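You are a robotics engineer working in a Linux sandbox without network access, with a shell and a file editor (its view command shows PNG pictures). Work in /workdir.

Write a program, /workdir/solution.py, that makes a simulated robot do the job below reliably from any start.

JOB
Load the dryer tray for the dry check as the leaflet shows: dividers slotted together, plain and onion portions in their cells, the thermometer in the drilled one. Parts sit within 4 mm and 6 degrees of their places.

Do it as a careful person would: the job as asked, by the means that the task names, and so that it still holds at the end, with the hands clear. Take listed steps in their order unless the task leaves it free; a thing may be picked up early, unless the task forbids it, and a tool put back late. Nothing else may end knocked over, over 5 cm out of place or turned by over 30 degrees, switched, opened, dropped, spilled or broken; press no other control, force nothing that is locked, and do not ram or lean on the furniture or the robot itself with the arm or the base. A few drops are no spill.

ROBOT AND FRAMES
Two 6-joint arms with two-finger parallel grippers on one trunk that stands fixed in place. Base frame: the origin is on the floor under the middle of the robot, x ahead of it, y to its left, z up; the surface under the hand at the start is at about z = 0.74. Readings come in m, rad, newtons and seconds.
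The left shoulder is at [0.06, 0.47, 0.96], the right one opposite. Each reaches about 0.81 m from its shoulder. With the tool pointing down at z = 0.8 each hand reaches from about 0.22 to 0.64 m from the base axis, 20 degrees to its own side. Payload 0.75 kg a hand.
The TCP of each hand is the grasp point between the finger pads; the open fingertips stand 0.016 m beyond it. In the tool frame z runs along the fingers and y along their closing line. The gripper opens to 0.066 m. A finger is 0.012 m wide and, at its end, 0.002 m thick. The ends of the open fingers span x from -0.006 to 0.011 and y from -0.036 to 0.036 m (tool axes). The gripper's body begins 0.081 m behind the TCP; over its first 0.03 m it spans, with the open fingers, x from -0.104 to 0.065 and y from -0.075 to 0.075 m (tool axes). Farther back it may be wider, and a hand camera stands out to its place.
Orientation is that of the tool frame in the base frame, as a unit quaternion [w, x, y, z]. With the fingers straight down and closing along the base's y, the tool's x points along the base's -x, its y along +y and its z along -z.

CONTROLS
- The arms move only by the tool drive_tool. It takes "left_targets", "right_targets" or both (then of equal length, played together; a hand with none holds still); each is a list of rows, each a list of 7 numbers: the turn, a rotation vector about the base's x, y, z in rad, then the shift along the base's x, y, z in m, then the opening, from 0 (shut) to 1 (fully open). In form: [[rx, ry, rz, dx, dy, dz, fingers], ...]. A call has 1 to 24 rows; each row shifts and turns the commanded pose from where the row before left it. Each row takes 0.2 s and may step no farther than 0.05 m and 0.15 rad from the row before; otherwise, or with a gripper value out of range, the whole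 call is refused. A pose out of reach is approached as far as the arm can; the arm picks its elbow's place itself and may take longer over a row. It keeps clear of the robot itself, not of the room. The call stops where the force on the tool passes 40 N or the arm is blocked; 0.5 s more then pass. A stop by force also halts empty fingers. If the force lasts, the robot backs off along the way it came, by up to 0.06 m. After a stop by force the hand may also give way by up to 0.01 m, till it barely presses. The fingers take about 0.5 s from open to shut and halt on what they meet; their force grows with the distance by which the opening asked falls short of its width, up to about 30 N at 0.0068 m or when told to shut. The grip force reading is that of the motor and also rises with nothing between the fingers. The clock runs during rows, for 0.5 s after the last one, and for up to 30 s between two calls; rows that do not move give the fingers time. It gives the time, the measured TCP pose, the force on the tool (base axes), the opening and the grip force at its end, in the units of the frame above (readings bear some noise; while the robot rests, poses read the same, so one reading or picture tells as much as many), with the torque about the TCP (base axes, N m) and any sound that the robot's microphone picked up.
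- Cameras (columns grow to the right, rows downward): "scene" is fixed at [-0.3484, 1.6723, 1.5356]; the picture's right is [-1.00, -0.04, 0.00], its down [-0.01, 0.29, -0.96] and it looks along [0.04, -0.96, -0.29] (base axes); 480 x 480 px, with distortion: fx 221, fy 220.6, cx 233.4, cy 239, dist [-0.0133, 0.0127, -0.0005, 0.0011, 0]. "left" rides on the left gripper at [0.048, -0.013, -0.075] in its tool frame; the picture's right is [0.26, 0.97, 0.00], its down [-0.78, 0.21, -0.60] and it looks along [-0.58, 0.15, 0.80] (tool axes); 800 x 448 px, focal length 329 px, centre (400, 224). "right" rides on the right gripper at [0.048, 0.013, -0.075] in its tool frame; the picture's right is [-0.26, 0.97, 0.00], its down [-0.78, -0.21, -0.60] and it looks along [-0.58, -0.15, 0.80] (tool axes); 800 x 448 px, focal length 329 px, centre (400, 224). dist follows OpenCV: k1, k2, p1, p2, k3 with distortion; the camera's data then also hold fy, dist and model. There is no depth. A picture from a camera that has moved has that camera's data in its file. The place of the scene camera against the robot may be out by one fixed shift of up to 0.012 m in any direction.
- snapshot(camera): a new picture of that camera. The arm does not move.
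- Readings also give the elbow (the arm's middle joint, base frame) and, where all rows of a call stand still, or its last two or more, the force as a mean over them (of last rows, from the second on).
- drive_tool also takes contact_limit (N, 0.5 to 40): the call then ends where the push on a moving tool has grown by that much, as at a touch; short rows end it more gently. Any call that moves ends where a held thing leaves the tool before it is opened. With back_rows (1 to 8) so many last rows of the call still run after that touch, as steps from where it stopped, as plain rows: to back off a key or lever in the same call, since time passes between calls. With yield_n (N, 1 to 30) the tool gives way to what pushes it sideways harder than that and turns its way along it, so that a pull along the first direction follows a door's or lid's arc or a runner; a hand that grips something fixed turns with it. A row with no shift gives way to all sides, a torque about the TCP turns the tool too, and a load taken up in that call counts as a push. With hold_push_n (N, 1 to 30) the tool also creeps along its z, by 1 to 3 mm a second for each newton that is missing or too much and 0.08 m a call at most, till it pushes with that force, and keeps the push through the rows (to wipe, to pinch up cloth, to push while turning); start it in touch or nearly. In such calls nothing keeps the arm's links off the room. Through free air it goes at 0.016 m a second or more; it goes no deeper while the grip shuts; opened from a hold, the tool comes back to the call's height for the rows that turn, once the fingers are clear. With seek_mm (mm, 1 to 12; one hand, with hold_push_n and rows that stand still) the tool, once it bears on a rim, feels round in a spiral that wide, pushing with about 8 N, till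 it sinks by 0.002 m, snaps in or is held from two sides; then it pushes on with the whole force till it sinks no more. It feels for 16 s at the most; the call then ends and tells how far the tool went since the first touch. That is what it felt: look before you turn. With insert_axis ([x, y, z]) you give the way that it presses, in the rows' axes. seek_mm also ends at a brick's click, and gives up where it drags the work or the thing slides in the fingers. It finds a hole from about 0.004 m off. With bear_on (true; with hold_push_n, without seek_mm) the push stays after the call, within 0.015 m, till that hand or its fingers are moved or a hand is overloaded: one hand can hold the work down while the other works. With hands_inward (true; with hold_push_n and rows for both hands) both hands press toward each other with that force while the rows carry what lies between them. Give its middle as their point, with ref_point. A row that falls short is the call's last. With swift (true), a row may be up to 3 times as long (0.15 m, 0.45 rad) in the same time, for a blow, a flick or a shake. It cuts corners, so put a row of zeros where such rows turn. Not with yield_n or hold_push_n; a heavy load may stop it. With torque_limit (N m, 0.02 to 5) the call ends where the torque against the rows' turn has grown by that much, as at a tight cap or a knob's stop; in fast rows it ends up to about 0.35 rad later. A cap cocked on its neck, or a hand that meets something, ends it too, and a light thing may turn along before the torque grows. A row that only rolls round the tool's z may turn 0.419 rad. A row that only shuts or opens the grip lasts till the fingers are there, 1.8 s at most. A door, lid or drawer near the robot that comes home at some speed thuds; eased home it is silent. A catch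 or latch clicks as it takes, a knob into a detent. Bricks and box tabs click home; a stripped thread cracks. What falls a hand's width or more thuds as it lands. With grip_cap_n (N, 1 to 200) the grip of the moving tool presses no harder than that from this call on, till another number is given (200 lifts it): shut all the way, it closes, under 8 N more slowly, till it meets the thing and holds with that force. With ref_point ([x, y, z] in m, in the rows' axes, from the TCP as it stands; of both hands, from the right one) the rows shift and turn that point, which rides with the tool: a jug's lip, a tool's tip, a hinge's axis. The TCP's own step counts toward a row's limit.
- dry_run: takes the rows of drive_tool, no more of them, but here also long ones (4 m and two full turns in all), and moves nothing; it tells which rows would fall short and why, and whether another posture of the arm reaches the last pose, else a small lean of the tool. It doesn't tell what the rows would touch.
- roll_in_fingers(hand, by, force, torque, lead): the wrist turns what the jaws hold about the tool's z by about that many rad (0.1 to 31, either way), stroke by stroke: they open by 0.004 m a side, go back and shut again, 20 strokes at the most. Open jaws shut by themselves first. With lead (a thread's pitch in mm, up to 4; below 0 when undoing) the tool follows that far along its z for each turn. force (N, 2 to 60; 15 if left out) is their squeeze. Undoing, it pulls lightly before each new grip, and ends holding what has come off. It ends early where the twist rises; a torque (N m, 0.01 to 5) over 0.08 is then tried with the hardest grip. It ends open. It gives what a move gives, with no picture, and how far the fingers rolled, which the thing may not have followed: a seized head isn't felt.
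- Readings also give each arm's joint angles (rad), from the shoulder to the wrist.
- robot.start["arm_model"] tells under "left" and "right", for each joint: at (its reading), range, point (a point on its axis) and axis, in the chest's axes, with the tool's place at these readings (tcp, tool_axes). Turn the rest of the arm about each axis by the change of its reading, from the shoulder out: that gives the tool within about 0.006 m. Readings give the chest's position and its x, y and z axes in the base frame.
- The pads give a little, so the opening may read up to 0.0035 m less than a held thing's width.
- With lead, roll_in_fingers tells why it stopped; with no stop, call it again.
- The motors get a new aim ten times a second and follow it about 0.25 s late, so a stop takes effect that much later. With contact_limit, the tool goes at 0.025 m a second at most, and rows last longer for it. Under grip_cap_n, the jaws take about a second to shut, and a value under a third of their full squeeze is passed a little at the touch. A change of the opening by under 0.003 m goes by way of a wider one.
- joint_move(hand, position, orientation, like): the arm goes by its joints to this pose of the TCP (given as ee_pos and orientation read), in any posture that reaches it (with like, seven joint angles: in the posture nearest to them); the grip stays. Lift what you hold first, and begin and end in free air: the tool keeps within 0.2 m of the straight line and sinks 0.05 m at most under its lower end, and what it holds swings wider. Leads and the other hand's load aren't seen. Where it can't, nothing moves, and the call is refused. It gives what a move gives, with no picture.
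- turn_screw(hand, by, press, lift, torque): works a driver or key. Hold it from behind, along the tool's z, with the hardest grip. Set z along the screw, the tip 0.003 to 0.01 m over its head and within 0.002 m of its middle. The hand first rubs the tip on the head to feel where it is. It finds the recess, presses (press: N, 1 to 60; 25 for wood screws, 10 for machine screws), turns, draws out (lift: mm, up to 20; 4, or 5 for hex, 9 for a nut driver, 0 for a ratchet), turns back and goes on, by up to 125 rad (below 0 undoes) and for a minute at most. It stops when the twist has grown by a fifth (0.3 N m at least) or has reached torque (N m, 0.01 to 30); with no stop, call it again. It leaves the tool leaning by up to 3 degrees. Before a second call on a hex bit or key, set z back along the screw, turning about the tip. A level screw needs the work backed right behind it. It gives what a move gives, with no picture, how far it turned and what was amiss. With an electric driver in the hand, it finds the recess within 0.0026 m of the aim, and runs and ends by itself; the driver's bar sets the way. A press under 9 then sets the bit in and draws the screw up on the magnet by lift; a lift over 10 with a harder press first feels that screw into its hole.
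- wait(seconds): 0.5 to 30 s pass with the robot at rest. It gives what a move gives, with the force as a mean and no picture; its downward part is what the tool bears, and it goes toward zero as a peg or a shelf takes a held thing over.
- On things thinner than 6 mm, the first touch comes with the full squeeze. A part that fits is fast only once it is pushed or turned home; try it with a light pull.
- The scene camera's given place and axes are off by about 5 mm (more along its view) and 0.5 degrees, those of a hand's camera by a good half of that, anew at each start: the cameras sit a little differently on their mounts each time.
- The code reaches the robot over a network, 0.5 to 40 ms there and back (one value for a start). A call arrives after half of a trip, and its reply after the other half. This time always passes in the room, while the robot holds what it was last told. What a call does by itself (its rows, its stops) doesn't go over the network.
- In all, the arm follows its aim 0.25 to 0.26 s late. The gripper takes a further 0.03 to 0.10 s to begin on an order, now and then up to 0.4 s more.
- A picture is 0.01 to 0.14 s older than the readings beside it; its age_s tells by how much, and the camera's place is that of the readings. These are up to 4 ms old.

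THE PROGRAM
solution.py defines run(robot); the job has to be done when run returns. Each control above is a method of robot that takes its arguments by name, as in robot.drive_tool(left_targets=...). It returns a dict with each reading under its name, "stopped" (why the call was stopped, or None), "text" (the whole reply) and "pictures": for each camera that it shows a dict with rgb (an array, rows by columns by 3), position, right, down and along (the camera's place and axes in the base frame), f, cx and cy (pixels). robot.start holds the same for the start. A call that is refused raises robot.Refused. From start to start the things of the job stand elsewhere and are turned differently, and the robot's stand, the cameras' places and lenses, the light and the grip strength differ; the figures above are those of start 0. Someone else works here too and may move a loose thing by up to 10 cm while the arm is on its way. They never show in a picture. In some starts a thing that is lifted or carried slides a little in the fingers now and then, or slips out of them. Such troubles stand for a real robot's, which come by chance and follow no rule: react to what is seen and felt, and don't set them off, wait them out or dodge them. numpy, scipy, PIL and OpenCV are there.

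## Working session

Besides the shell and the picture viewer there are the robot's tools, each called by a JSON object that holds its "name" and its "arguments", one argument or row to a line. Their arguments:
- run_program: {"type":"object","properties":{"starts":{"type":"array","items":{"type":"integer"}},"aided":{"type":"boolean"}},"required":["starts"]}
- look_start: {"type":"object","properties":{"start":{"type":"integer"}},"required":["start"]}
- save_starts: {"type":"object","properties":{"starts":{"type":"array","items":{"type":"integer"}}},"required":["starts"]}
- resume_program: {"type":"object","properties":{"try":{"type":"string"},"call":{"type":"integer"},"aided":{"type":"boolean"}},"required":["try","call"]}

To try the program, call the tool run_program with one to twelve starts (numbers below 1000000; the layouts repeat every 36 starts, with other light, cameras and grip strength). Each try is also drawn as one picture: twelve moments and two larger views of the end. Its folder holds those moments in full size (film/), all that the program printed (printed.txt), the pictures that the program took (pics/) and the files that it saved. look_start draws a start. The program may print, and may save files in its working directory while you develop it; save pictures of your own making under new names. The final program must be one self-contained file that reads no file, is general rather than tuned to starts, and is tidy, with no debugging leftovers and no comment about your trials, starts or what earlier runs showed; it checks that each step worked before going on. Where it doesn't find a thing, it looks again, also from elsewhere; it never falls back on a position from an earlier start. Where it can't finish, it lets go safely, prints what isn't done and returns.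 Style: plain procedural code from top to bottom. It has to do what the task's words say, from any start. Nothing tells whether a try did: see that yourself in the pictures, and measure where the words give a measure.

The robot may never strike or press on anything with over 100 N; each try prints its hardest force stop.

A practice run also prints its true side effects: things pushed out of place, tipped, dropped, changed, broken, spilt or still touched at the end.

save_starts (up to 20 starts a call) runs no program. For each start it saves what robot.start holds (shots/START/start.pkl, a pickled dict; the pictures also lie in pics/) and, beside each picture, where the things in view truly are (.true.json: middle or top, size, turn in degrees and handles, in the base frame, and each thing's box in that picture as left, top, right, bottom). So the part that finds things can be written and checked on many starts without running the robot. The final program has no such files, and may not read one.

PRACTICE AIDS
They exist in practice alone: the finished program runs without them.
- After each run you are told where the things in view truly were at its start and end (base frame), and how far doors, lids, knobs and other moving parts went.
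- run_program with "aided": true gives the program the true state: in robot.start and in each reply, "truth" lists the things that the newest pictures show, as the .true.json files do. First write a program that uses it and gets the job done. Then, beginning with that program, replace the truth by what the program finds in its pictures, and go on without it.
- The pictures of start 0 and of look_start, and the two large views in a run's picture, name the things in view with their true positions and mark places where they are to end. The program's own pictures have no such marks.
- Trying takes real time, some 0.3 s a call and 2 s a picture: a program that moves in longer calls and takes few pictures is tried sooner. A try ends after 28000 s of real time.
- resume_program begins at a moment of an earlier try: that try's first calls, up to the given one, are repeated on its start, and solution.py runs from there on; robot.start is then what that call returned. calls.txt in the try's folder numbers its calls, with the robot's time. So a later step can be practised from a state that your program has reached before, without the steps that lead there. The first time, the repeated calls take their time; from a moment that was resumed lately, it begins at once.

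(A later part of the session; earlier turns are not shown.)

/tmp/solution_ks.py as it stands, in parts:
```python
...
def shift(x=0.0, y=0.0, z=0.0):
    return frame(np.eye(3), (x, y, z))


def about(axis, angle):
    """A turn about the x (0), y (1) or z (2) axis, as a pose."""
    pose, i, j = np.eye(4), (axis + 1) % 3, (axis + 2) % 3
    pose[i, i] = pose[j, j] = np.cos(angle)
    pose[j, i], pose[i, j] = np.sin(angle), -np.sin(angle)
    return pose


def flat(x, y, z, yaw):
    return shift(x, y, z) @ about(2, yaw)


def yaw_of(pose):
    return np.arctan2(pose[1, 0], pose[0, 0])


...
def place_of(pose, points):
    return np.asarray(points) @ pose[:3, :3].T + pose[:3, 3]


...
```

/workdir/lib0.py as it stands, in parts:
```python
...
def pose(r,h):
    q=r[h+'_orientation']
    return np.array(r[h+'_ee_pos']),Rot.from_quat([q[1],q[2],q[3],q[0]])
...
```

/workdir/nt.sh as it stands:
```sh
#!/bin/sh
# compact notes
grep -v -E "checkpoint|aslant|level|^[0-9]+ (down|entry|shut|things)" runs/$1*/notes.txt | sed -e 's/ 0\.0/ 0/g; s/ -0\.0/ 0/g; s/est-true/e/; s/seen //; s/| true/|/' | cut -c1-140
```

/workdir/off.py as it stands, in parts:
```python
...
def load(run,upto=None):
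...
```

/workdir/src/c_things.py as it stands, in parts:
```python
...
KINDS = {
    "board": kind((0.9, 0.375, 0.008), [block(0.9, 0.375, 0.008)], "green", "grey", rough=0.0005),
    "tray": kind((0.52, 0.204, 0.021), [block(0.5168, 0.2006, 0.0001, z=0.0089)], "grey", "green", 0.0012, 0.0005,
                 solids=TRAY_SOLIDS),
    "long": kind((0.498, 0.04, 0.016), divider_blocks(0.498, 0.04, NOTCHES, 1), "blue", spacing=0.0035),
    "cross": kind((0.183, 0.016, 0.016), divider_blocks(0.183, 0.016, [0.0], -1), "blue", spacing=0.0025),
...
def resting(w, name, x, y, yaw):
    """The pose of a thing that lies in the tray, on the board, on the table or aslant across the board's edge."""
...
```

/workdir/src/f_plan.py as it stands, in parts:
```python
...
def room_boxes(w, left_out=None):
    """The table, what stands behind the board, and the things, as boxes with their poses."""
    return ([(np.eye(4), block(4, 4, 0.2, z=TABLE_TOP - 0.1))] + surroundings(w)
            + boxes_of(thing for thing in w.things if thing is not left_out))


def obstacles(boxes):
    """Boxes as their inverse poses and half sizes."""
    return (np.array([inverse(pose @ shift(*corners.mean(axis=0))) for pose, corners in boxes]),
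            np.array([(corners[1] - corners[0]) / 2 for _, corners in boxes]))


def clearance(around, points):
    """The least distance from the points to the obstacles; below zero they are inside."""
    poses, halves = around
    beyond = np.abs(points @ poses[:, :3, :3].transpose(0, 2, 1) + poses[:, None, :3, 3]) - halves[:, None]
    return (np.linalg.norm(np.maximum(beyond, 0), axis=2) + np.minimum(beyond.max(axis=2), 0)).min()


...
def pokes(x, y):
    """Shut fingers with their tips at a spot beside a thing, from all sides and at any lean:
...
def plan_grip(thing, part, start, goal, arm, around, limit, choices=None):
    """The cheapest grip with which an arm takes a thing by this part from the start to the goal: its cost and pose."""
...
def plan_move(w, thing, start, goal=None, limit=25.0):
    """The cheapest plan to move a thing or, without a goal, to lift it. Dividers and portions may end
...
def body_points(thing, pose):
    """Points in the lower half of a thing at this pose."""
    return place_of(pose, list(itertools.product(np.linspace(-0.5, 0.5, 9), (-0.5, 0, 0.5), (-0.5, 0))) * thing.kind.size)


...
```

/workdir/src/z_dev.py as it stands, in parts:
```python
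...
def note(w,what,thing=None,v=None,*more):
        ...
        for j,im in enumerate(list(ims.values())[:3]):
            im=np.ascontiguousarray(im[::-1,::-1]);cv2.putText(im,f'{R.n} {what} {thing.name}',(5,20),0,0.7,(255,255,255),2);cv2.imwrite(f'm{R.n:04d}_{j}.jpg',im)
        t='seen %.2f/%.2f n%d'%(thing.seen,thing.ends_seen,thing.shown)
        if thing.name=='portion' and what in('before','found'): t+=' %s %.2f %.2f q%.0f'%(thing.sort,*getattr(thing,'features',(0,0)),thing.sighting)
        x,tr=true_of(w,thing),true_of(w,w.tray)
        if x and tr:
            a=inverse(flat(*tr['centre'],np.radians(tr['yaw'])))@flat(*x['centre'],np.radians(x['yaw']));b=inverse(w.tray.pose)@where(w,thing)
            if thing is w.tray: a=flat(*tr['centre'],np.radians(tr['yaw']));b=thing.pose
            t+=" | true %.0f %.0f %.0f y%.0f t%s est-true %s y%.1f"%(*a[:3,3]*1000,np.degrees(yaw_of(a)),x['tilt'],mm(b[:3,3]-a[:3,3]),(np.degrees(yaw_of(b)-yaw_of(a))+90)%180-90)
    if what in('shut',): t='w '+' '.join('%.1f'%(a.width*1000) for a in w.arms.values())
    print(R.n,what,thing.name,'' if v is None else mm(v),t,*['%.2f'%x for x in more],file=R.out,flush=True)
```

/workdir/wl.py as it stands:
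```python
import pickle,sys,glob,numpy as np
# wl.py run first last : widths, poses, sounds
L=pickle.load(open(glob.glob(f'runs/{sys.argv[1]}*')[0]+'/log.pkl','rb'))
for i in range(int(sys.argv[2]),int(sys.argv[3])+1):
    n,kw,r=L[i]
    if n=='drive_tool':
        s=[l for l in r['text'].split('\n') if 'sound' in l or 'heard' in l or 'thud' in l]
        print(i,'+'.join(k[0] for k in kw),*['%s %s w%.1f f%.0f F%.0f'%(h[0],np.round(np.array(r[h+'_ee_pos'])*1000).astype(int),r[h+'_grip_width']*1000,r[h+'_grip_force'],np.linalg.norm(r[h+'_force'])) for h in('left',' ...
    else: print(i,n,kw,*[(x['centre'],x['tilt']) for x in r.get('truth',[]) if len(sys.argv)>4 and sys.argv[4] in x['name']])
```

View /workdir/v/m.png

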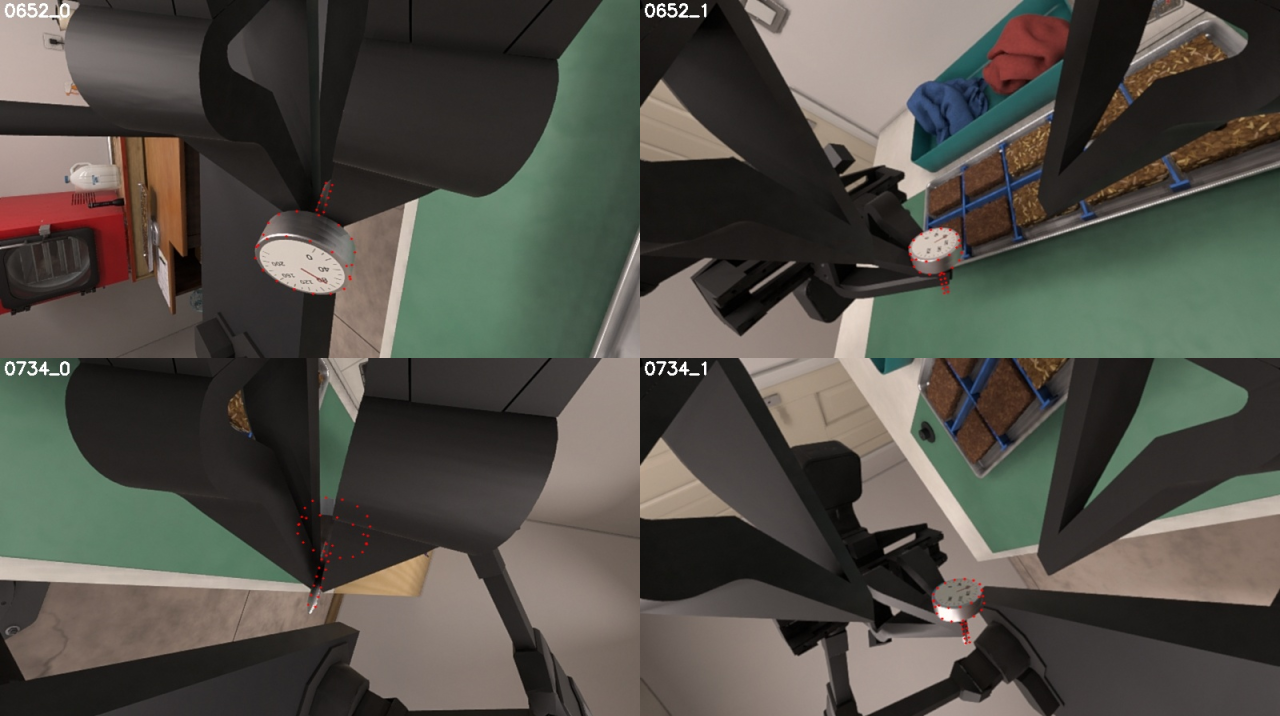

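```bash
cd /workdir && grep -v -E "checkpoint|aslant|level|entry|lower|^   .* ok" runs/029_start42/notes.txt | sed -e 's/ 0\.0 / 0 /g; s/ -0\.0 / 0 /g; s/est-true/e/; s/seen //; s/| true/|/' | awk '/^[0-9]+ /{n=$1} n>260 && n<1000' | grep -v -E "held|shut" | cut -c1-128 | head -110
```

```text
266 slid cross 1.0 1.1 -2.1 
270 slid to cross 0.1 -1.9 0 -0.0 0 -0.3 0.73/0.53 n130 | 50 2 1 y90 t0 e 0.3 -3.0 -0.5 y0.0
301 inspect tray-home -186.8 -0.5 0.1 0 -0.0 -0.4 0.67
301 == plan plain left lean5 off0 yaw-90 cost 0 from 581.8 474.4 759.0 gap inf wanted 0.001
305 before portion -0.3 0.1 0 0 -0.0 0.1 0.95/0.98 n92 plain 0.01 0.95 q12 | -406 139 1 y95 t0 e -1.3 -3.0 -0.8 y0.5
307 down portion 0.5 -0.8 0.9 
318 placed portion -0.2 0.3 -0.3 0 0.0 0.1 0.92/0.92 n74 | -99 48 4 y0 t0 e 0.3 -1.4 -0.8 y0.1
318 == plan plain left lean5 off0 yaw-90 cost 0 from 581.6 384.3 759.0 gap inf wanted 0.001
321 before portion -0.5 0.4 0 0 0 0.1 0.95/0.98 n92 plain 0.03 0.92 q15 | -316 139 1 y88 t0 e -1.7 -2.7 -0.8 y0.4
323 down portion -1.4 -0.6 -1.6 
334 placed portion -0.1 -0.4 -0.3 0 0.0 0 0.94/0.96 n74 | -99 -46 4 y0 t0 e 1.0 -0.9 -0.8 y0.0
334 == plan plain left lean5 off0 yaw-90 cost 0 from 550.1 573.0 751.0 gap inf wanted 0.001
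337 before portion -0.8 -0.2 0 0.0 0 -0.1 0.93/0.93 n92 plain 0.00 0.92 q13 | -504 107 -7 y-87 t0 e -1.7 -4.7 -0.8 y0.1
342 down portion -2.1 -0.2 -2.6 
343 down again portion -4.3 -0.9 -2.3 
355 placed portion 0.6 0 -0.3 0 0.0 0 0.85/0.69 n75 | -197 49 4 y180 t0 e 0.2 -1.6 -0.8 y0.0
355 == plan plain left lean5 off0 yaw-90 cost 0 from 398.2 448.8 759.0 gap inf wanted 0.001
358 before portion -0.7 0.2 0 0.0 0 -0.3 0.92/0.91 n92 plain 0.00 0.95 q10 | -380 -44 1 y-93 t0 e -0.1 -3.9 -0.8 y0.1
363 down portion 1.6 0 -0.3 
374 placed portion -0.1 0.1 -0.3 0 0.0 -0.3 0.93/0.93 n76 | -197 -45 4 y180 t0 e 0.1 -1.9 -0.8 y-0.3
374 == plan onion right lean40 off8 yaw89 cost 5.0 from 707.9 -250.5 759.0 gap inf wanted 0.001
378 before portion -1.0 -0.4 0 0 0 0 0.94/0.98 n82 onion 0.84 1.00 q5 | 319 267 1 y-100 t0 e -2.7 2.2 -0.8 y1.1
380 down portion -1.4 -2.1 -2.6 
381 down again portion 0.4 1.9 1.6 
394 placed portion 0.7 -0.4 -0.3 0 0.0 0.3 0.88/0.78 n45 | 1 48 4 y-1 t0 e -0.6 -0.5 -0.8 y1.3
394 == plan onion right lean25 off0 yaw89 cost 0.5 from 554.8 -245.7 759.0 gap inf wanted 0.001
397 before portion 0.2 -0.3 0 0 0 0 0.95/0.98 n91 onion 0.89 1.03 q17 | 314 115 1 y85 t0 e -1.0 2.1 -0.8 y0.9
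399 down portion -0.8 0.3 -0.6 
410 placed portion -0.4 -0.1 -0.3 0 0.0 0 0.89/0.75 n58 | 0 -47 4 y179 t0 e 0.1 -0.2 -0.8 y1.0
410 == plan onion right lean20 off0 yaw89 cost 1.2 from 553.3 -428.7 751.0 gap inf wanted 0.001
413 before portion -0.6 -0.6 0 0 -0.0 0.2 0.95/0.98 n93 onion 0.93 1.02 q16 | 497 113 -7 y-58 t0 e -0.4 3.7 -0.8 y0.5
415 down portion 0.8 -1.0 0.3 
435 placed portion -0.8 -1.6 -0.3 0 0.0 -0.1 0.92/0.90 n57 | 99 46 4 y-1 t0 e 1.0 0 -0.8 y0.9
435 == plan onion right lean5 off0 yaw89 cost 0 from 434.7 -245.4 759.0 gap inf wanted 0.002
438 before portion 0 0.5 0 0.0 0 -0.1 0.94/0.95 n93 onion 0.88 1.06 q15 | 314 -5 1 y93 t0 e -0.3 1.4 -0.8 y0.8
440 down portion -0.6 -0.2 -2.1 
451 placed portion 0.1 4.1 -0.3 0 0.0 -0.5 0.87/0.79 n77 | 97 -47 4 y-1 t0 e -2.7 0.3 -0.8 y0.5
451 == plan onion right lean5 off0 yaw89 cost 1.0 from 429.3 -453.9 751.0 gap inf wanted 0.001
454 before portion -0.1 -0.4 0 0.0 0 0.2 0.95/0.98 n92 onion 0.87 1.04 q7 | 522 -11 -7 y-17 t0 e 1.2 4.0 -0.8 y0.7
456 down portion 0.5 -0.7 0.3 
467 placed portion 0.1 0.5 -0.3 0 0.0 -0.4 0.78/0.62 n73 | 196 46 4 y-1 t0 e 0.3 0.9 -0.8 y0.6
467 == plan drilled right lean20 off0 yaw89 cost 0.2 from 674.9 -335.8 759.0 gap inf wanted 0.002
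470 before portion -0.2 -0.2 0 0 0 0 0.95/0.98 n94 drilled 0.83 0.11 q8 | 404 235 1 y88 t0 e -1.4 1.9 -0.8 y0.3
472 down portion 1.4 -0.1 1.0 
484 placed portion -1.1 5.2 -0.3 0 0.0 0.6 0.91/0.97 n76 | 196 -49 4 y180 t0 e -4.3 1.1 -0.8 y0.6
514 inspect tray-home -186.8 -0.6 0.1 0 -0.0 -0.4 0.69
   onion 98.4 -46.8 off -3.2 -0.1 -0.3 y-0.1 0.93/0.94 BAD true -1.4 -0.2 0.5
514 == plan onion right lean5 off0 yaw89 cost 0 from 393.5 -26.1 762.1 gap inf wanted 0.001
518 before portion 0 0.3 0 0 -0.0 0 0.86/0.81 n76 onion 0.90 1.04 q47 | 97 -47 4 y-1 t0 e -2.0 0.1 -0.8 y0.9
520 down portion 1.0 0.5 0.4 
523 slid portion -0.1 0.5 -0.4 
527 slid to portion 0.1 -0.2 0 0 -0.0 0 0.89/0.81 n76 | 100 -47 4 y-1 t0 e -1.4 0.5 -0.5 y1.0
557 inspect tray-home -186.8 -0.5 0.1 0 -0.0 -0.4 0.68
562 before tray 0.1 -0.3 0 0.0 0 0 0.34/0.82 n160 | 441 69 758 y-90 t0 e 0.4 -0.6 0.9 y-0.6
562 TROUBLE the tray is not where it was 
603 before tray -0.2 0.3 0 0 -0.0 0.2 0.27/0.69 n102 | 441 69 758 y-90 t0 e 0.1 -0.1 0.7 y-0.4
603 TROUBLE the tray is not where it was 
640 found long  0.35/0.79 n731 | 1 3 1 y0 t0 e -0.2 0.5 -0.7 y-0.1
640 found cross  0.60/0.85 n402 | 49 2 1 y90 t0 e -97.4 0 -0.8 y0.3
640 found cross  0.71/0.89 n440
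640 found cross  0.50/0.75 n293 | 49 2 1 y90 t0 e 0.6 0.6 -0.9 y0.4
640 found cross  0.50/0.81 n235 | 148 1 1 y-90 t0 e 0.2 1.1 -0.9 y0.7
640 found portion  0.90/0.98 n317 plain 0.05 0.92 q48 | -99 -46 4 y0 t0 e 0.5 -0.4 -1.0 y-0.5
640 found portion  0.89/0.94 n324 plain 0.04 0.90 q48 | -197 -45 4 y180 t0 e 0.8 -0.8 -1.0 y-0.3
640 found portion  0.98/0.98 n274 plain 0.06 0.87 q48 | -99 48 4 y0 t0 e 0.4 -0.6 -1.1 y-0.1
640 found portion  0.93/0.96 n195 plain 0.05 0.94 q49 | -197 49 4 y180 t0 e -0.2 -0.2 -1.2 y-0.1
640 found portion  0.91/0.94 n183 onion 0.90 1.06 q29 | 0 -47 4 y179 t0 e -0.3 0.7 -1.1 y0.7
640 found portion  0.97/0.94 n157 onion 0.91 1.01 q33 | 99 46 4 y-1 t0 e 0.1 0.4 -1.2 y0.8
640 found portion  0.84/0.96 n147 onion 0.90 1.04 q47 | 100 -47 4 y-1 t0 e 0.6 0.5 -1.1 y0.8
640 found portion  0.94/0.97 n282 drilled 0.93 0.15 q34 | 196 -49 4 y180 t0 e 0.1 0.9 -1.1 y0.7
640 found portion  0.97/0.98 n242 onion 0.90 0.99 q45 | 196 46 4 y-1 t0 e 0.3 1.0 -1.2 y0.6
670 inspect tray-home -186.9 -0.6 0.4 0 0 -0.4 0.68
   long 0 0.0 off 0.9 2.8 -0.2 y0.2 0.76/0.94 BAD true 1.0 3.0 0.5
670 == plan long left lean5 off190 yaw-90 right lean0 off-190 yaw89 cost 13.4 from 444.0 67.6 759.4 gap inf wanted 0.001
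675 before long 0.2 -0.1 0 0 -0.0 0 0.81/0.82 n265 | 1 3 1 y0 t0 e -0.1 0.1 -0.7 y0.3
677 down long -0.1 -0.8 -4.1 
678 down again long -1.1 2.3 0.9 
683 slid long -0.9 0.2 2.7 
688 slid to long 1.2 0.2 0 0 -0.0 -0.1 0.74/0.84 n281 | 0 0 1 y1 t0 e 0 1.0 -0.5 y-0.9
718 found portion  0.16/0.50 n340 plain 0.04 0.90 q48 | -197 -66 4 y-179 t0 e -0.7 16.7 -1.1 y-1.7
718 found portion  0.84/0.91 n263 portion 0.00 0.00 q0 | -197 -66 4 y-179 t0 e -0.7 2.2 -1.0 y-0.1
718 inspect tray-home -186.2 -0.7 0.3 0 0 -0.5 0.70
   plain -196.8 46.8 off 0.6 12.0 -0.7 y0.2 0.98/0.98 BAD true -0.2 10.8 0.5
   onion 196.8 46.8 off -1.2 5.4 -0.7 y-0.1 0.94/0.96 BAD true -1.7 6.6 0.5
   plain -196.8 -46.8 off -0.8 -17.5 -0.5 y0.9 0.84/0.91 BAD true -0.1 -19.6 0.5
718 == plan plain left lean5 off0 yaw89 cost 7.5 from 503.2 264.0 761.9 gap inf wanted 0.002
723 before portion 0.2 -0.1 0 0.0 0 -0.0 0.88/0.81 n78 plain 0.05 0.94 q49 | -197 58 4 y-179 t0 e 0.9 1.2 -1.2 y-0.8
725 down portion 0.7 0.3 0.4 
728 TROUBLE a move was stopped: stopped in row 13 (left hand): the arm was blocked; the commanded pose is now the measured one 
737 found portion  0.15/0.26 n229 plain 0.05 0.94 q49 | -192 46 4 y-137 t0 e -6.2 11.7 -1.2 y-37.8
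737 found portion  0.96/0.98 n243 portion 0.00 0.00 q0 | -192 46 4 y-137 t0 e 0.3 0.7 -1.2 y0.1
737 == plan long left lean10 off110 yaw-91 right lean10 off-190 yaw-91 cost 15.4 from 443.7 67.3 759.6 gap inf wanted 0.004
742 before long 0 -0.6 0 0 0 -0.1 0.61/0.94 n187 | 1 0 1 y1 t0 e 0.6 0.1 -0.6 y0.1
744 down long -1.4 0.3 -3.7 
745 down again long 0.1 2.6 2.2 
750 slid long -0.1 0.3 2.5 
755 slid to long 2.6 1.2 0 0.0 0 0.1 0.72/0.90 n171 | 1 0 1 y0 t0 e -0.8 0.9 -0.5 y0.1
785 inspect tray-home -182.0 -0.5 0.4 0 0 -1.3 0.69
   cross -147.6 0 off 1.4 -1.7 0.1 y-5.3 0.78/0.81 BAD 
   plain -98.4 46.8 off 6.4 4.8 -0.6 y-5.9 0.97/0.97 BAD true 6.5 5.6 0.5
   drilled 196.8 -46.8 off 1.5 -6.9 -0.6 y2.7 0.88/0.95 BAD true 0.2 -7.8 0.5
   onion 196.8 46.8 off -0.1 5.8 -0.6 y0.5 0.95/0.97 BAD true 0.3 4.6 0.5
   onion 0 46.8 off 3.9 -0.8 -0.3 y-1.6 0.96/0.95 BAD true 4.2 -0.7 0.5
   plain -196.8 -46.8 off -8.9 -15.4 -0.5 y-3.4 0.90/0.92 BAD true -10.2 -13.8 0.5
   plain -196.8 46.8 off 4.0 0 -0.6 y39.5 0.96/0.99 BAD true 3.9 0.8 0.5
785 == plan cross left lean10 off-17 yaw-1 cost 3.0 from 448.2 214.8 759.7 gap inf wanted 0.006
789 before cross -0.1 0.8 0 0 -0.0 -0.2 0.80/0.93 n107 | -147 -1 1 y85 t0 e 0.5 -1.1 -0.4 y-0.3
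794 down cross 0.7 -0.6 -1.7 
796 slid cross 0 -0.2 0 
800 slid to cross 1.1 0.8 0 0 0 0.2 0.83/0.94 n100 | -149 1 1 y90 t0 e 1.1 -1.4 -0.5 y0.0
```

```bash
cd /workdir && python wl.py 029_start42 675 688 | cut -c1-120; cat > st1.py <<'EOF'
import glob,sys,numpy as np,collections
np.set_printoptions(precision=1,suppress=True,linewidth=200)
D=collections.defaultdict(list);P=collections.defaultdict(list)
for f in sorted(sum([glob.glob(f'runs/{a}*/notes.txt') for a in sys.argv[1:]],[])):
    seen=set()
    for l in open(f):
        p=l.split()
        if l.startswith('   ') and 'true' in p:
            key=(p[0] if p[0] in('long','cross') else 'p',float(p[1]),float(p[2]));e=np.array(p[4:6],float);t=np.array(p[-3:-1],float)
            if np.abs(t).max()<6:
                D[key].append(e-t)
                if key not in seen: P[key].append(np.r_[e,t]);seen.add(key)
for k in sorted(D): print(k,len(D[k]),'est-true',np.mean(D[k],0),np.std(D[k],0),' first: est/true mean',np.mean(P[k],0),'sd',np.std(P[k],0))
EOF
python st1.py 028 029
```

```text
675 snapshot {'camera': 'right'}
676 l+r l [446 260 794] w20.4 f0 F13 r [ 445 -119  793] w20.2 f0 F17 
677 l+r l [444 258 774] w19.8 f0 F9 r [ 444 -119  775] w20.4 f0 F9 
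678 l+r l [446 256 770] w20.1 f0 F11 r [ 443 -121  770] w20.4 f0 F19 
679 l+r l [446 256 770] w1.6 f33 F14 r [ 443 -121  768] w1.5 f33 F19 
680 l+r l [445 256 770] w1.6 f34 F6 r [ 443 -121  768] w1.5 f33 F7 
681 l+r l [445 256 770] w1.6 f33 F12 r [ 437 -121  768] w1.5 f33 F25 
682 l+r l [444 256 770] w1.6 f33 F19 r [ 441 -121  770] w1.5 f33 F11 
683 l+r l [444 257 770] w1.6 f32 F19 r [ 441 -121  771] w1.5 f33 F9 
684 l+r l [440 260 768] w20.2 f1 F6 r [ 442 -120  772] w19.7 f0 F8 
685 l+r l [438 261 788] w19.7 f0 F9 r [ 441 -121  797] w19.7 f0 F7 
686 l+r l [439 279 829] w65.6 f0 F16 r [ 440 -135  834] w65.9 f0 F21 
687 snapshot {'camera': 'left'}
688 snapshot {'camera': 'right'}
('cross', -147.6, 0.0) 27 est-true [ 0.1 -0.1] [0.5 0.7]  first: est/true mean [ 0.1  0.5 -0.4  0.1] sd [1.6 1.5 1.5 1.7]
('cross', -49.2, 0.0) 37 est-true [ 0.1 -0.1] [0.5 0.6]  first: est/true mean [ 0.2  1.2 -0.5  1.1] sd [1.3 1.1 1.3 1.4]
('cross', 49.2, 0.0) 32 est-true [ 0.1 -0.2] [0.8 0.9]  first: est/true mean [ 0.5 -0.2 -0.2  0.8] sd [1.1 1.8 1.5 0.9]
('cross', 147.6, 0.0) 22 est-true [-0.   0.1] [0.5 0.9]  first: est/true mean [-0.2  0.9 -0.1  1. ] sd [1.  1.1 1.5 0.7]
('long', 0.0, 0.0) 57 est-true [0.1 0.2] [0.4 0.5]  first: est/true mean [-0.3  1.3 -0.5  1.2] sd [1.3 1.1 1.5 1.1]
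('p', -196.8, -46.8) 26 est-true [-0.1  0. ] [0.3 1. ]  first: est/true mean [0.1 1.5 0.2 1.5] sd [0.6 1.6 0.7 1.2]
('p', -196.8, 46.8) 30 est-true [0.2 0.2] [0.4 1.1]  first: est/true mean [ 0.1  0.2  0.1 -0.1] sd [0.6 0.9 0.6 1.7]
('p', -98.4, -46.8) 26 est-true [-0.2 -0.1] [0.6 0.7]  first: est/true mean [-0.9  0.6 -0.5  0.7] sd [0.8 1.  0.6 0.8]
('p', -98.4, 46.8) 29 est-true [ 0.  -0.2] [0.4 0.7]  first: est/true mean [-0.3  0.3 -0.3  0.5] sd [0.7 1.1 0.5 1.1]
('p', 0.0, -46.8) 30 est-true [-0.  0.] [1.  0.5]  first: est/true mean [-0.7  0.6 -0.2  0.6] sd [1.1 0.9 0.9 0.8]
('p', 0.0, 46.8) 32 est-true [-0.1 -0. ] [0.6 0.5]  first: est/true mean [-0.3  0.1 -0.2  0.2] sd [1.7 1.2 1.8 1. ]
('p', 98.4, -46.8) 23 est-true [-0.1 -0. ] [1.  0.7]  first: est/true mean [-0.7  0.  -0.4  0.3] sd [1.5 0.7 0.9 1.2]
('p', 98.4, 46.8) 34 est-true [-0.  -0.2] [0.8 0.5]  first: est/true mean [-0.4  1.2 -0.6  1.5] sd [1.2 0.9 1.5 1.3]
('p', 196.8, -46.8) 23 est-true [ 0.2 -0.3] [0.5 1.1]  first: est/true mean [0.4 0.3 0.1 0.6] sd [0.8 1.  1.  2.1]
('p', 196.8, 46.8) 29 est-true [0.1 0. ] [0.6 1. ]  first: est/true mean [-0.6  0.8 -0.7  0.9] sd [0.8 0.9 0.8 1.1]
```

```bash
cd /workdir && export OMP_NUM_THREADS=1 OPENBLAS_NUM_THREADS=1; ls runs/029_start51/cp_* | tail -3; cat off.py; cat > p1.py <<'EOF'
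from off import *
w=pickle.load(open('runs/029_start51/cp_325.pkl','rb')) if 0 else pickle.load(open(sorted(glob.glob('runs/029_start51/cp_*'),key=lambda f:int(f.split('_')[-1][:-4]))[-1],'rb'))
for t in w.things: t.kind=S.KINDS[t.name]
t=max((t for t in w.things if t.name=='portion'),key=lambda t:t.pose[0,3]);print(t.pose.round(3),w.board.pose[:3,3],w.arms['left'].offsets,w.arms['left'].base[:3,3])
print([(o.name,o.pose[:3,3].round(3)) for o in w.things if o.pose[1,3]>0.3])
thing=t
start=S.flat(*thing.pose[:3, 3], S.yaw_of(thing.pose));around=S.obstacles(S.room_boxes(w, thing));hand='left'
room = min(S.clearance(around, S.body_points(thing, start)), 0.002) - 0.002
import itertools
for x, y, out in itertools.product((-1, 1), (-1, 1), (0.04, 0.049)):
    choices = S.pokes(0.035 * x, out * y)
    for angle in (0.35, 0.6, 0.85, 1.1):
        end = start @ S.shift(-0.04 * x) @ S.about(2, -x * y * angle) @ S.shift(0.04 * x)
        c=S.clearance(around, S.body_points(thing, end))
        stroke = S.place_of(end, (0.035 * x, (out - 0.007) * y, 0)) - S.place_of(start, (0.035 * x, out * y, 0))
        push = S.plan_grip(thing, "side", start, S.shift(*stroke) @ start, w.arms[hand], around, 60, choices)
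        grip = S.plan_move(w, thing, S.resting(w, thing.name, *end[:2, 3], S.yaw_of(end)), None, 60)
        print(x,y,out,angle,'clear %.3f/%.3f'%(c,room),S.place_of(start,(0.035*x,out*y,0))[:2].round(3),stroke[:2].round(3),end[:2,3].round(3),round(np.degrees(S.yaw_of(end))),push and round(push[0],1),grip and round(grip.cost,1))
EOF
python p1.py
```

```text
runs/029_start51/cp_37.pkl
runs/029_start51/cp_80.pkl
runs/029_start51/cp_95.pkl
import pickle,sys,glob,json,time,numpy as np,cv2
import solution as S
np.set_printoptions(precision=3,suppress=True,linewidth=200)
from types import SimpleNamespace as NS
def load(run,upto=None):
    L=pickle.load(open(glob.glob(f'runs/{run}*')[0]+'/log.pkl','rb'));st=L[0][2]
    w=NS(arms={h:S.new_arm(h,st) for h in S.HANDS},things=[]);views=[]
    for i,(name,kw,r) in enumerate(L[1:upto]):
        if name=='snapshot':
            if kw['camera']=='scene': continue
            w.robot=NS(snapshot=lambda camera:r);views.append(S.look(w,kw['camera']));views[-1].call=i+1
        elif 'left_ee_pos' in r:
            for a in w.arms.values(): S.read_arm(a,r)
    return w,views,L
def truth(start):
    T={}
    for s in(start%36,start%36+36,start%36+72):
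        for f in glob.glob(f'shots/{s}/pics/*.true.json'):
            j=json.load(open(f))
            for t in (j if isinstance(j,list) else j['things']): T[(t['name'],tuple(np.round(t['centre'],2)))]=t
    return list(T.values())
def draw(w,view,measured=(),things=None):
    im=np.ascontiguousarray(view.rgb[:,:,::-1]);m=S.clear_of_fingers(view)
    cv2.drawContours(im,cv2.findContours(m,cv2.RETR_LIST,cv2.CHAIN_APPROX_NONE)[0],-1,(255,0,255),1)
    for f in measured:
        if f.view is view:
            for a,n,d in zip(f.pixels,f.normals,f.gaps/f.scale):
                cv2.line(im,tuple(np.round(a*16).astype(int)),tuple(np.round((a+n*d*3)*16).astype(int)),(0,255,255),1,cv2.LINE_AA,4)
    return im[::-1,::-1]
def sheet(ims,cols,sc,out='v/m.png'):
    ims=[cv2.resize(np.ascontiguousarray(i),None,fx=sc,fy=sc,interpolation=cv2.INTER_AREA if sc<1 else cv2.INTER_CUBIC) for i in ims]
    while len(ims)%cols: ims.append(np.zeros_like(ims[0]))
    cv2.imwrite(out,np.vstack([np.hstack(ims[i:i+cols]) for i in range(0,len(ims),cols)]))
def compare(w,T,verbose=True):
    out=[]
    for t in w.things:
        c=[x for x in T if t.name in x['name']]
        if not c: continue
        x=min(c,key=lambda x:np.linalg.norm(np.array(x['centre'])-t.pose[:3,3]))
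        d=(t.pose[:3,3]-x['centre'])*1000;dy=(np.degrees(S.yaw_of(t.pose))-x['yaw']+90)%180-90
        out.append(np.r_[d,dy])
        if verbose: print(f"{x['name'][:14]:14}",d,round(dy,1),'tilt',round(np.degrees(np.arccos(min(1,t.pose[2,2])))),x['tilt'],'seen %.2f'%t.seen,'score %.2f'%getattr(t,'score',0))
    return np.array(out)
def cal(run):
    w,views,fingers=pickle.load(open(f'v/cal_{run}.pkl','rb'))
    for t in w.things+fingers: t.kind=S.KINDS[t.name]
    return w,views,fingers
def gauge(w,T):
    "pose G with estimate = G @ truth, from the dividers"
    A=[];B=[]
    for t in w.things:
        if t.name in('long','cross'):
            x=min((x for x in T if t.name in x['name']),key=lambda x:np.linalg.norm(np.array(x['centre'])-t.pose[:3,3]))
            if np.linalg.norm(np.array(x['centre'])-t.pose[:3,3])<0.015:
                P=S.flat(*x['centre'],np.radians(x['yaw']))
                e=np.array([[-.08,0,0],[.08,0,0]])*(3 if t.name=='long' else 1)
                a=S.place_of(P,e);b=S.place_of(t.pose,e)
                if np.linalg.norm(a[0]-b[0])>.05:b=b[::-1]
                A+=list(a);B+=list(b)
    A=np.array(A)[:,:2];B=np.array(B)[:,:2];a=A-A.mean(0);b=B-B.mean(0)
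    th=np.arctan2((a[:,0]*b[:,1]-a[:,1]*b[:,0]).sum(),(a*b).sum());G=S.about(2,th);G[:2,3]=B.mean(0)-G[:2,:2]@A.mean(0)
    return G
def crop(w,view,pose,size,px=300,pad=1.25,edges=True):
    cam=S.camera_in(view);P=S.place_of(pose,S.CORNERS*size);p,d=S.pixels_of(view.arm,cam,P)
    if d.min()<0.03 or (np.abs(p.mean(0)-view.arm.centre)>view.arm.centre-10).any(): return None
    c=(p.min(0)+p.max(0))/2;r=(p.max(0)-p.min(0)).max()/2*pad;k=px/2/r
    M=np.array([[-k,0,px/2+k*c[0]],[0,-k,px/2+k*c[1]]])
    im=cv2.warpAffine(np.ascontiguousarray(view.rgb[:,:,::-1]),M,(px,px),flags=cv2.INTER_CUBIC)
    im=np.uint8(255*(im/255.)**0.75)
    q=np.int32((p@M[:,:2].T+M[:,2])*16)
    if edges:
      for i in range(8):
        for j in(1,2,4):
            if not i&j: cv2.line(im,tuple(q[i]),tuple(q[i|j]),(0,255,255),1,cv2.LINE_AA,4)
    return im,r
[[-0.571 -0.815  0.095  0.782]
 [ 0.819 -0.574 -0.001  0.463]
 [ 0.055  0.077  0.995  0.756]
 [ 0.     0.     0.     1.   ]] [0.558 0.066 0.743] [-0.005 -0.01   0.008  0.041 -0.041 -0.041] [0.06  0.469 0.96 ]
[('portion', array([0.782, 0.463, 0.756])), ('stand', array([0.688, 0.424, 0.761])), ('thermometer', array([0.659, 0.603, 0.746]))]
-1 -1 0.04 0.35 clear -0.002/-0.004 [0.835 0.457] [-0.025 -0.025] [0.77  0.457] 105 None None
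-1 -1 0.04 0.6 clear -0.002/-0.004 [0.835 0.457] [-0.042 -0.036] [0.76  0.456] 91 None None
-1 -1 0.04 0.85 clear -0.002/-0.004 [0.835 0.457] [-0.062 -0.042] [0.75  0.457] 76 None None
-1 -1 0.04 1.1 clear -0.002/-0.004 [0.835 0.457] [-0.082 -0.043] [0.74 0.46] 62 None 36.6
-1 -1 0.049 0.35 clear -0.002/-0.004 [0.842 0.462] [-0.023 -0.028] [0.77  0.457] 105 None None
-1 -1 0.049 0.6 clear -0.002/-0.004 [0.842 0.462] [-0.04  -0.041] [0.76  0.456] 91 None None
-1 -1 0.049 0.85 clear -0.002/-0.004 [0.842 0.462] [-0.06  -0.049] [0.75  0.457] 76 None None
-1 -1 0.049 1.1 clear -0.002/-0.004 [0.842 0.462] [-0.081 -0.052] [0.74 0.46] 62 None 36.6
-1 1 0.04 0.35 clear -0.002/-0.004 [0.769 0.411] [0.032 0.014] [0.792 0.473] 145 None 15.7
-1 1 0.04 0.6 clear -0.002/-0.004 [0.769 0.411] [0.048 0.027] [0.797 0.482] 159 None 7.8
-1 1 0.04 0.85 clear 0.003/-0.004 [0.769 0.411] [0.061 0.043] [0.799 0.491] 174 None 5.5
-1 1 0.04 1.1 clear 0.005/-0.004 [0.769 0.411] [0.069 0.062] [0.799 0.501] -172 None 7.7
-1 1 0.049 0.35 clear -0.002/-0.004 [0.762 0.406] [0.035 0.012] [0.792 0.473] 145 None 15.7
-1 1 0.049 0.6 clear -0.002/-0.004 [0.762 0.406] [0.053 0.024] [0.797 0.482] 159 None 7.8
-1 1 0.049 0.85 clear 0.003/-0.004 [0.762 0.406] [0.067 0.039] [0.799 0.491] 174 None 5.5
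-1 1 0.049 1.1 clear 0.005/-0.004 [0.762 0.406] [0.077 0.058] [0.799 0.501] -172 None 7.7
1 -1 0.04 0.35 clear -0.002/-0.004 [0.795 0.515] [-0.032 -0.014] [0.772 0.453] 145 34.4 8.1
1 -1 0.04 0.6 clear -0.002/-0.004 [0.795 0.515] [-0.048 -0.027] [0.768 0.444] 159 24.7 2.7
1 -1 0.04 0.85 clear -0.002/-0.004 [0.795 0.515] [-0.061 -0.043] [0.765 0.435] 174 41.3 1.8
1 -1 0.04 1.1 clear -0.002/-0.004 [0.795 0.515] [-0.069 -0.062] [0.765 0.425] -172 47.2 2.3
1 -1 0.049 0.35 clear -0.002/-0.004 [0.802 0.52 ] [-0.035 -0.012] [0.772 0.453] 145 None 8.1
1 -1 0.049 0.6 clear -0.002/-0.004 [0.802 0.52 ] [-0.053 -0.024] [0.768 0.444] 159 None 2.7
1 -1 0.049 0.85 clear -0.002/-0.004 [0.802 0.52 ] [-0.067 -0.039] [0.765 0.435] 174 None 1.8
1 -1 0.049 1.1 clear -0.002/-0.004 [0.802 0.52 ] [-0.077 -0.058] [0.765 0.425] -172 None 2.3
1 1 0.04 0.35 clear 0.005/-0.004 [0.729 0.469] [0.025 0.025] [0.795 0.469] 105 1.1 None
1 1 0.04 0.6 clear 0.005/-0.004 [0.729 0.469] [0.042 0.036] [0.805 0.47 ] 91 3.1 None
1 1 0.04 0.85 clear 0.005/-0.004 [0.729 0.469] [0.062 0.042] [0.815 0.469] 76 26.1 None
1 1 0.04 1.1 clear 0.005/-0.004 [0.729 0.469] [0.082 0.043] [0.824 0.465] 62 None None
1 1 0.049 0.35 clear 0.005/-0.004 [0.722 0.464] [0.023 0.028] [0.795 0.469] 105 1.1 None
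1 1 0.049 0.6 clear 0.005/-0.004 [0.722 0.464] [0.04  0.041] [0.805 0.47 ] 91 2.4 None
1 1 0.049 0.85 clear 0.005/-0.004 [0.722 0.464] [0.06  0.049] [0.815 0.469] 76 4.5 None
1 1 0.049 1.1 clear 0.005/-0.004 [0.722 0.464] [0.081 0.052] [0.824 0.465] 62 None None
```

```bash
cd /workdir && for r in 029_start43 029_start39 029_start47; do ./nt.sh $r | grep -E -B1 -A3 "TROUBLE" | grep -v -E "^--|held|lower" | cut -c1-125; echo; done; grep -h "by turns" runs/02[89]*/notes.txt | cut -c1-150
```

```text
129 before cross -3.5 0 0 0 0 -0.2 0.65/0.08 n174 | 171 -177 -2 y0 t0 e -58.9 0.7 -0.8 y0.1
129 TROUBLE the cross is not where it was 
138 found cross  0.46/0.14 n461 | 171 -177 -2 y0 t0 e -56.1 -0.8 -0.7 y0.0
138 found cross  0.81/0.96 n377 | 171 -177 -2 y0 t0 e -1.7 -1.1 -0.7 y-0.4
138 == plan cross right lean10 off17 yaw0 cost 0.6 from 339.7 -100.8 756.0 gap 041 wanted 078
327 before cross 0.5 -1.7 0 0 0 -0.1 0.21/0.17 n194 | 49 -1 1 y-90 t0 e -1.7 -0.7 -2.0 y-1.4
327 TROUBLE the cross is not where it was 
336 found cross  0.84/0.90 n223 | 49 -1 1 y-90 t0 e 1.3 0.1 -0.6 y0.1
336 == plan cross left lean-5 off23 yaw179 cost 0.8 from 439.1 217.9 757.8 gap inf wanted 001
339 before cross -0.3 -0.1 0 0 0 0.1 0.30/0.68 n142 | -148 -1 1 y-90 t0 e -2.1 -1.5 -1.9 y-2.7
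339 TROUBLE the cross is not where it was 
348 found cross  0.75/0.82 n263 | -148 -1 1 y-90 t0 e 0 0.5 -0.7 y-0.2
348 == plan cross left lean-5 off-23 yaw0 cost 0.8 from 438.3 115.5 757.8 gap inf wanted 001
351 before cross -0.5 1.3 0 0 0 -0.1 0.37/0.77 n151 | -49 -1 1 y90 t0 e 1.0 -2.0 -1.9 y1.8

105 before cross 0 0 0 0 0 0 00/0.07 n210 | -115 -171 -2 y0 t0 e 2.1 39.7 -0.8 y-0.2
105 TROUBLE the cross is not where it was 
114 found cross  01/0.09 n425 | -115 -171 -2 y0 t0 e 0.3 29.3 -0.8 y0.0
114 found cross  0.82/0.97 n371 | -168 -149 -2 y0 t0 e 0.9 0.2 -0.8 y0.4
114 == plan cross left lean0 off-17 yaw0 cost 0.4 from 369.7 239.8 756.0 gap 018 wanted 079

357 before portion 0.7 0 0 0 0 -0.1 01/0.04 n93 onion 0.96 0.94 q14 | 387 210 1 y-3 t0 e -31.3 -39.9 -0.6 y-0.6
357 TROUBLE the portion is not where it was 
367 found portion  00/0.02 n260 onion 0.96 0.94 q14 | 387 210 1 y-3 t0 e -31.2 -39.1 -0.6 y-0.7
367 found portion  0.98/0.99 n248 portion 00 00 q0 | 387 210 1 y-3 t0 e 1.6 -1.3 -0.6 y-0.3
367 == plan onion right lean20 off0 yaw89 cost 0.2 from 556.9 -553.3 751.0 gap inf wanted 001
```

```bash
cd /workdir && ./nt.sh 029_start43 | awk '/^[0-9]+ /{n=$1} n>200 && n<400' | grep -v -E "held|lower|found" | cut -c1-125; ls runs/029_start43/k_*inspect*
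```

```text
217 inspect tray-home -59.0 0.5 -0.1 0 0 0.2 0.90
   long 0 0 off 3.0 0.2 1.4 y0.1 0.75/0.94 BAD true 3.0 0 0.5
   cross -147.6 0 off 3.2 0.4 -0.3 y-0.3 0.70/0.90 BAD true 2.6 -1.0 0.5
   cross 49.2 0 off 1.8 0.2 -0.1 y-0.2 0.74/0.94 ok true 1.8 0 0.5
   cross -49.2 0 off 2.5 0.3 -0.3 y-0.2 0.84/0.89 ok true 2.2 0 0.5
   cross 147.6 0 off 1.5 1.4 -0.2 y-0.5 0.77/0.88 ok true 2.4 1.0 0.5
217 == plan long left lean0 off190 yaw-90 right lean5 off-190 yaw89 cost 0.2 from 518.2 65.4 760.7 gap inf wanted 078
222 before long 1.2 -0.2 0 0 0 0.1 0.69/0.93 n388 | 3 0 1 y0 t0 e -0.1 0.6 0.9 y0.1
227 slid long -0.3 -0.1 -0.8 
232 slid to long 1.1 3.3 0 0 0 0.1 0.55/0.55 n293 | -1 1 1 y0 t0 e 0.8 0 -0.5 y0.0
262 inspect tray-home -58.8 0.6 -0.1 0 0 0.1 0.90
   long 0 0 off -0.8 2.1 -0.1 y0.0 0.80/0.98 BAD true -1.0 1.0 0.5
   cross -147.6 0 off -1.2 0.8 -1.6 y-0.7 0.53/0.84 ok true -0.4 1.0 0.5
   cross 49.2 0 off -2.7 2.1 -1.6 y-1.3 0.48/0.65 BAD true -0.2 2.0 0.5
   cross -49.2 0 off 0.3 1.4 -1.6 y0.4 0.74/0.79 ok true 0.2 1.0 0.5
   cross 147.6 0 off -1.1 2.2 -1.6 y-0.9 0.56/0.73 BAD true -0.6 2.0 0.5
262 == plan long left lean-5 off190 yaw89 right lean-5 off-190 yaw-90 cost 0.3 from 520.3 69.3 759.1 gap inf wanted 078
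266 before long -1.7 -0.9 0 0 0 0.3 0.69/0.93 n176 | -1 1 1 y0 t0 e 0.1 0.8 -0.6 y0.0
272 slid long -0.6 -0.3 2.3 
277 slid to long -1.5 0 0 0 0 0 0.77/0.93 n181 | 0 -2 1 y0 t0 e -0.3 1.9 -0.4 y-0.1
307 inspect tray-home -58.9 0.6 -0.2 0 0 0.2 0.91
   long 0 0 off -0.2 -1.6 0 y-0.1 0.79/0.96 ok true 0 -2.0 0.5
   cross -147.6 0 off -1.1 -2.2 -1.4 y-0.7 0.55/0.89 ok true -0.4 -2.0 0.5
   cross 49.2 0 off -2.3 -1.7 -1.5 y-1.4 0.48/0.70 BAD true -0.2 -1.0 0.5
   cross -49.2 0 off 0.4 -2.2 -1.4 y0.5 0.77/0.90 ok true 0.2 -2.0 0.5
   cross 147.6 0 off -0.9 -1.5 -1.5 y-0.8 0.58/0.73 ok true -0.6 -1.0 0.5
307 == plan cross left lean-35 off23 yaw179 cost 3.8 from 516.2 21.6 757.6 gap inf wanted 078
311 before tray -0.8 -0.4 0 0 0 0 0.81/0.90 n107 | 520 70 758 y-90 t0 e -2.7 -1.9 0.7 y-0.3
317 slid tray -0.9 0.9 -1.8 
322 slid to tray 1.1 -0.1 0 0 0 -0.1 0.86/0.91 n120 | 442 69 758 y-90 t0 e -1.7 -0.9 0.7 y-0.4
322 == plan cross left lean-15 off23 yaw179 cost 1.9 from 438.2 21.3 757.7 gap inf wanted 000
327 before cross 0.5 -1.7 0 0 0 -0.1 0.21/0.17 n194 | 49 -1 1 y-90 t0 e -1.7 -0.7 -2.0 y-1.4
327 TROUBLE the cross is not where it was 
336 == plan cross left lean-5 off23 yaw179 cost 0.8 from 439.1 217.9 757.8 gap inf wanted 001
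339 before cross -0.3 -0.1 0 0 0 0.1 0.30/0.68 n142 | -148 -1 1 y-90 t0 e -2.1 -1.5 -1.9 y-2.7
339 TROUBLE the cross is not where it was 
348 == plan cross left lean-5 off-23 yaw0 cost 0.8 from 438.3 115.5 757.8 gap inf wanted 001
351 before cross -0.5 1.3 0 0 0 -0.1 0.37/0.77 n151 | -49 -1 1 y90 t0 e 1.0 -2.0 -1.9 y1.8
356 slid cross -0.2 0.5 0.4 
360 slid to cross 3.1 0.5 0 0 0 -0.1 0.64/0.95 n124 | -50 3 1 y90 t0 e 0.4 -2.9 -0.5 y0.0
360 == plan cross right lean-5 off-23 yaw0 cost 1.4 from 438.6 -78.4 757.6 gap inf wanted 003
364 before cross -1.2 -1.9 0 0 0 -0.5 0.43/0.93 n142 | 148 -1 1 y90 t0 e 0 -2.1 -2.1 y1.0
368 slid cross -0.6 0.2 -1.7 
372 slid to cross 1.5 -1.4 0 0 0 0.3 0.61/0.89 n138 | 149 1 1 y89 t0 e -0.3 -0.5 -0.5 y1.0
runs/029_start43/k_217_inspect.pkl
runs/029_start43/k_262_inspect.pkl
runs/029_start43/k_307_inspect.pkl
runs/029_start43/k_402_inspect.pkl
runs/029_start43/k_609_inspect.pkl
runs/029_start43/k_704_inspect.pkl
```

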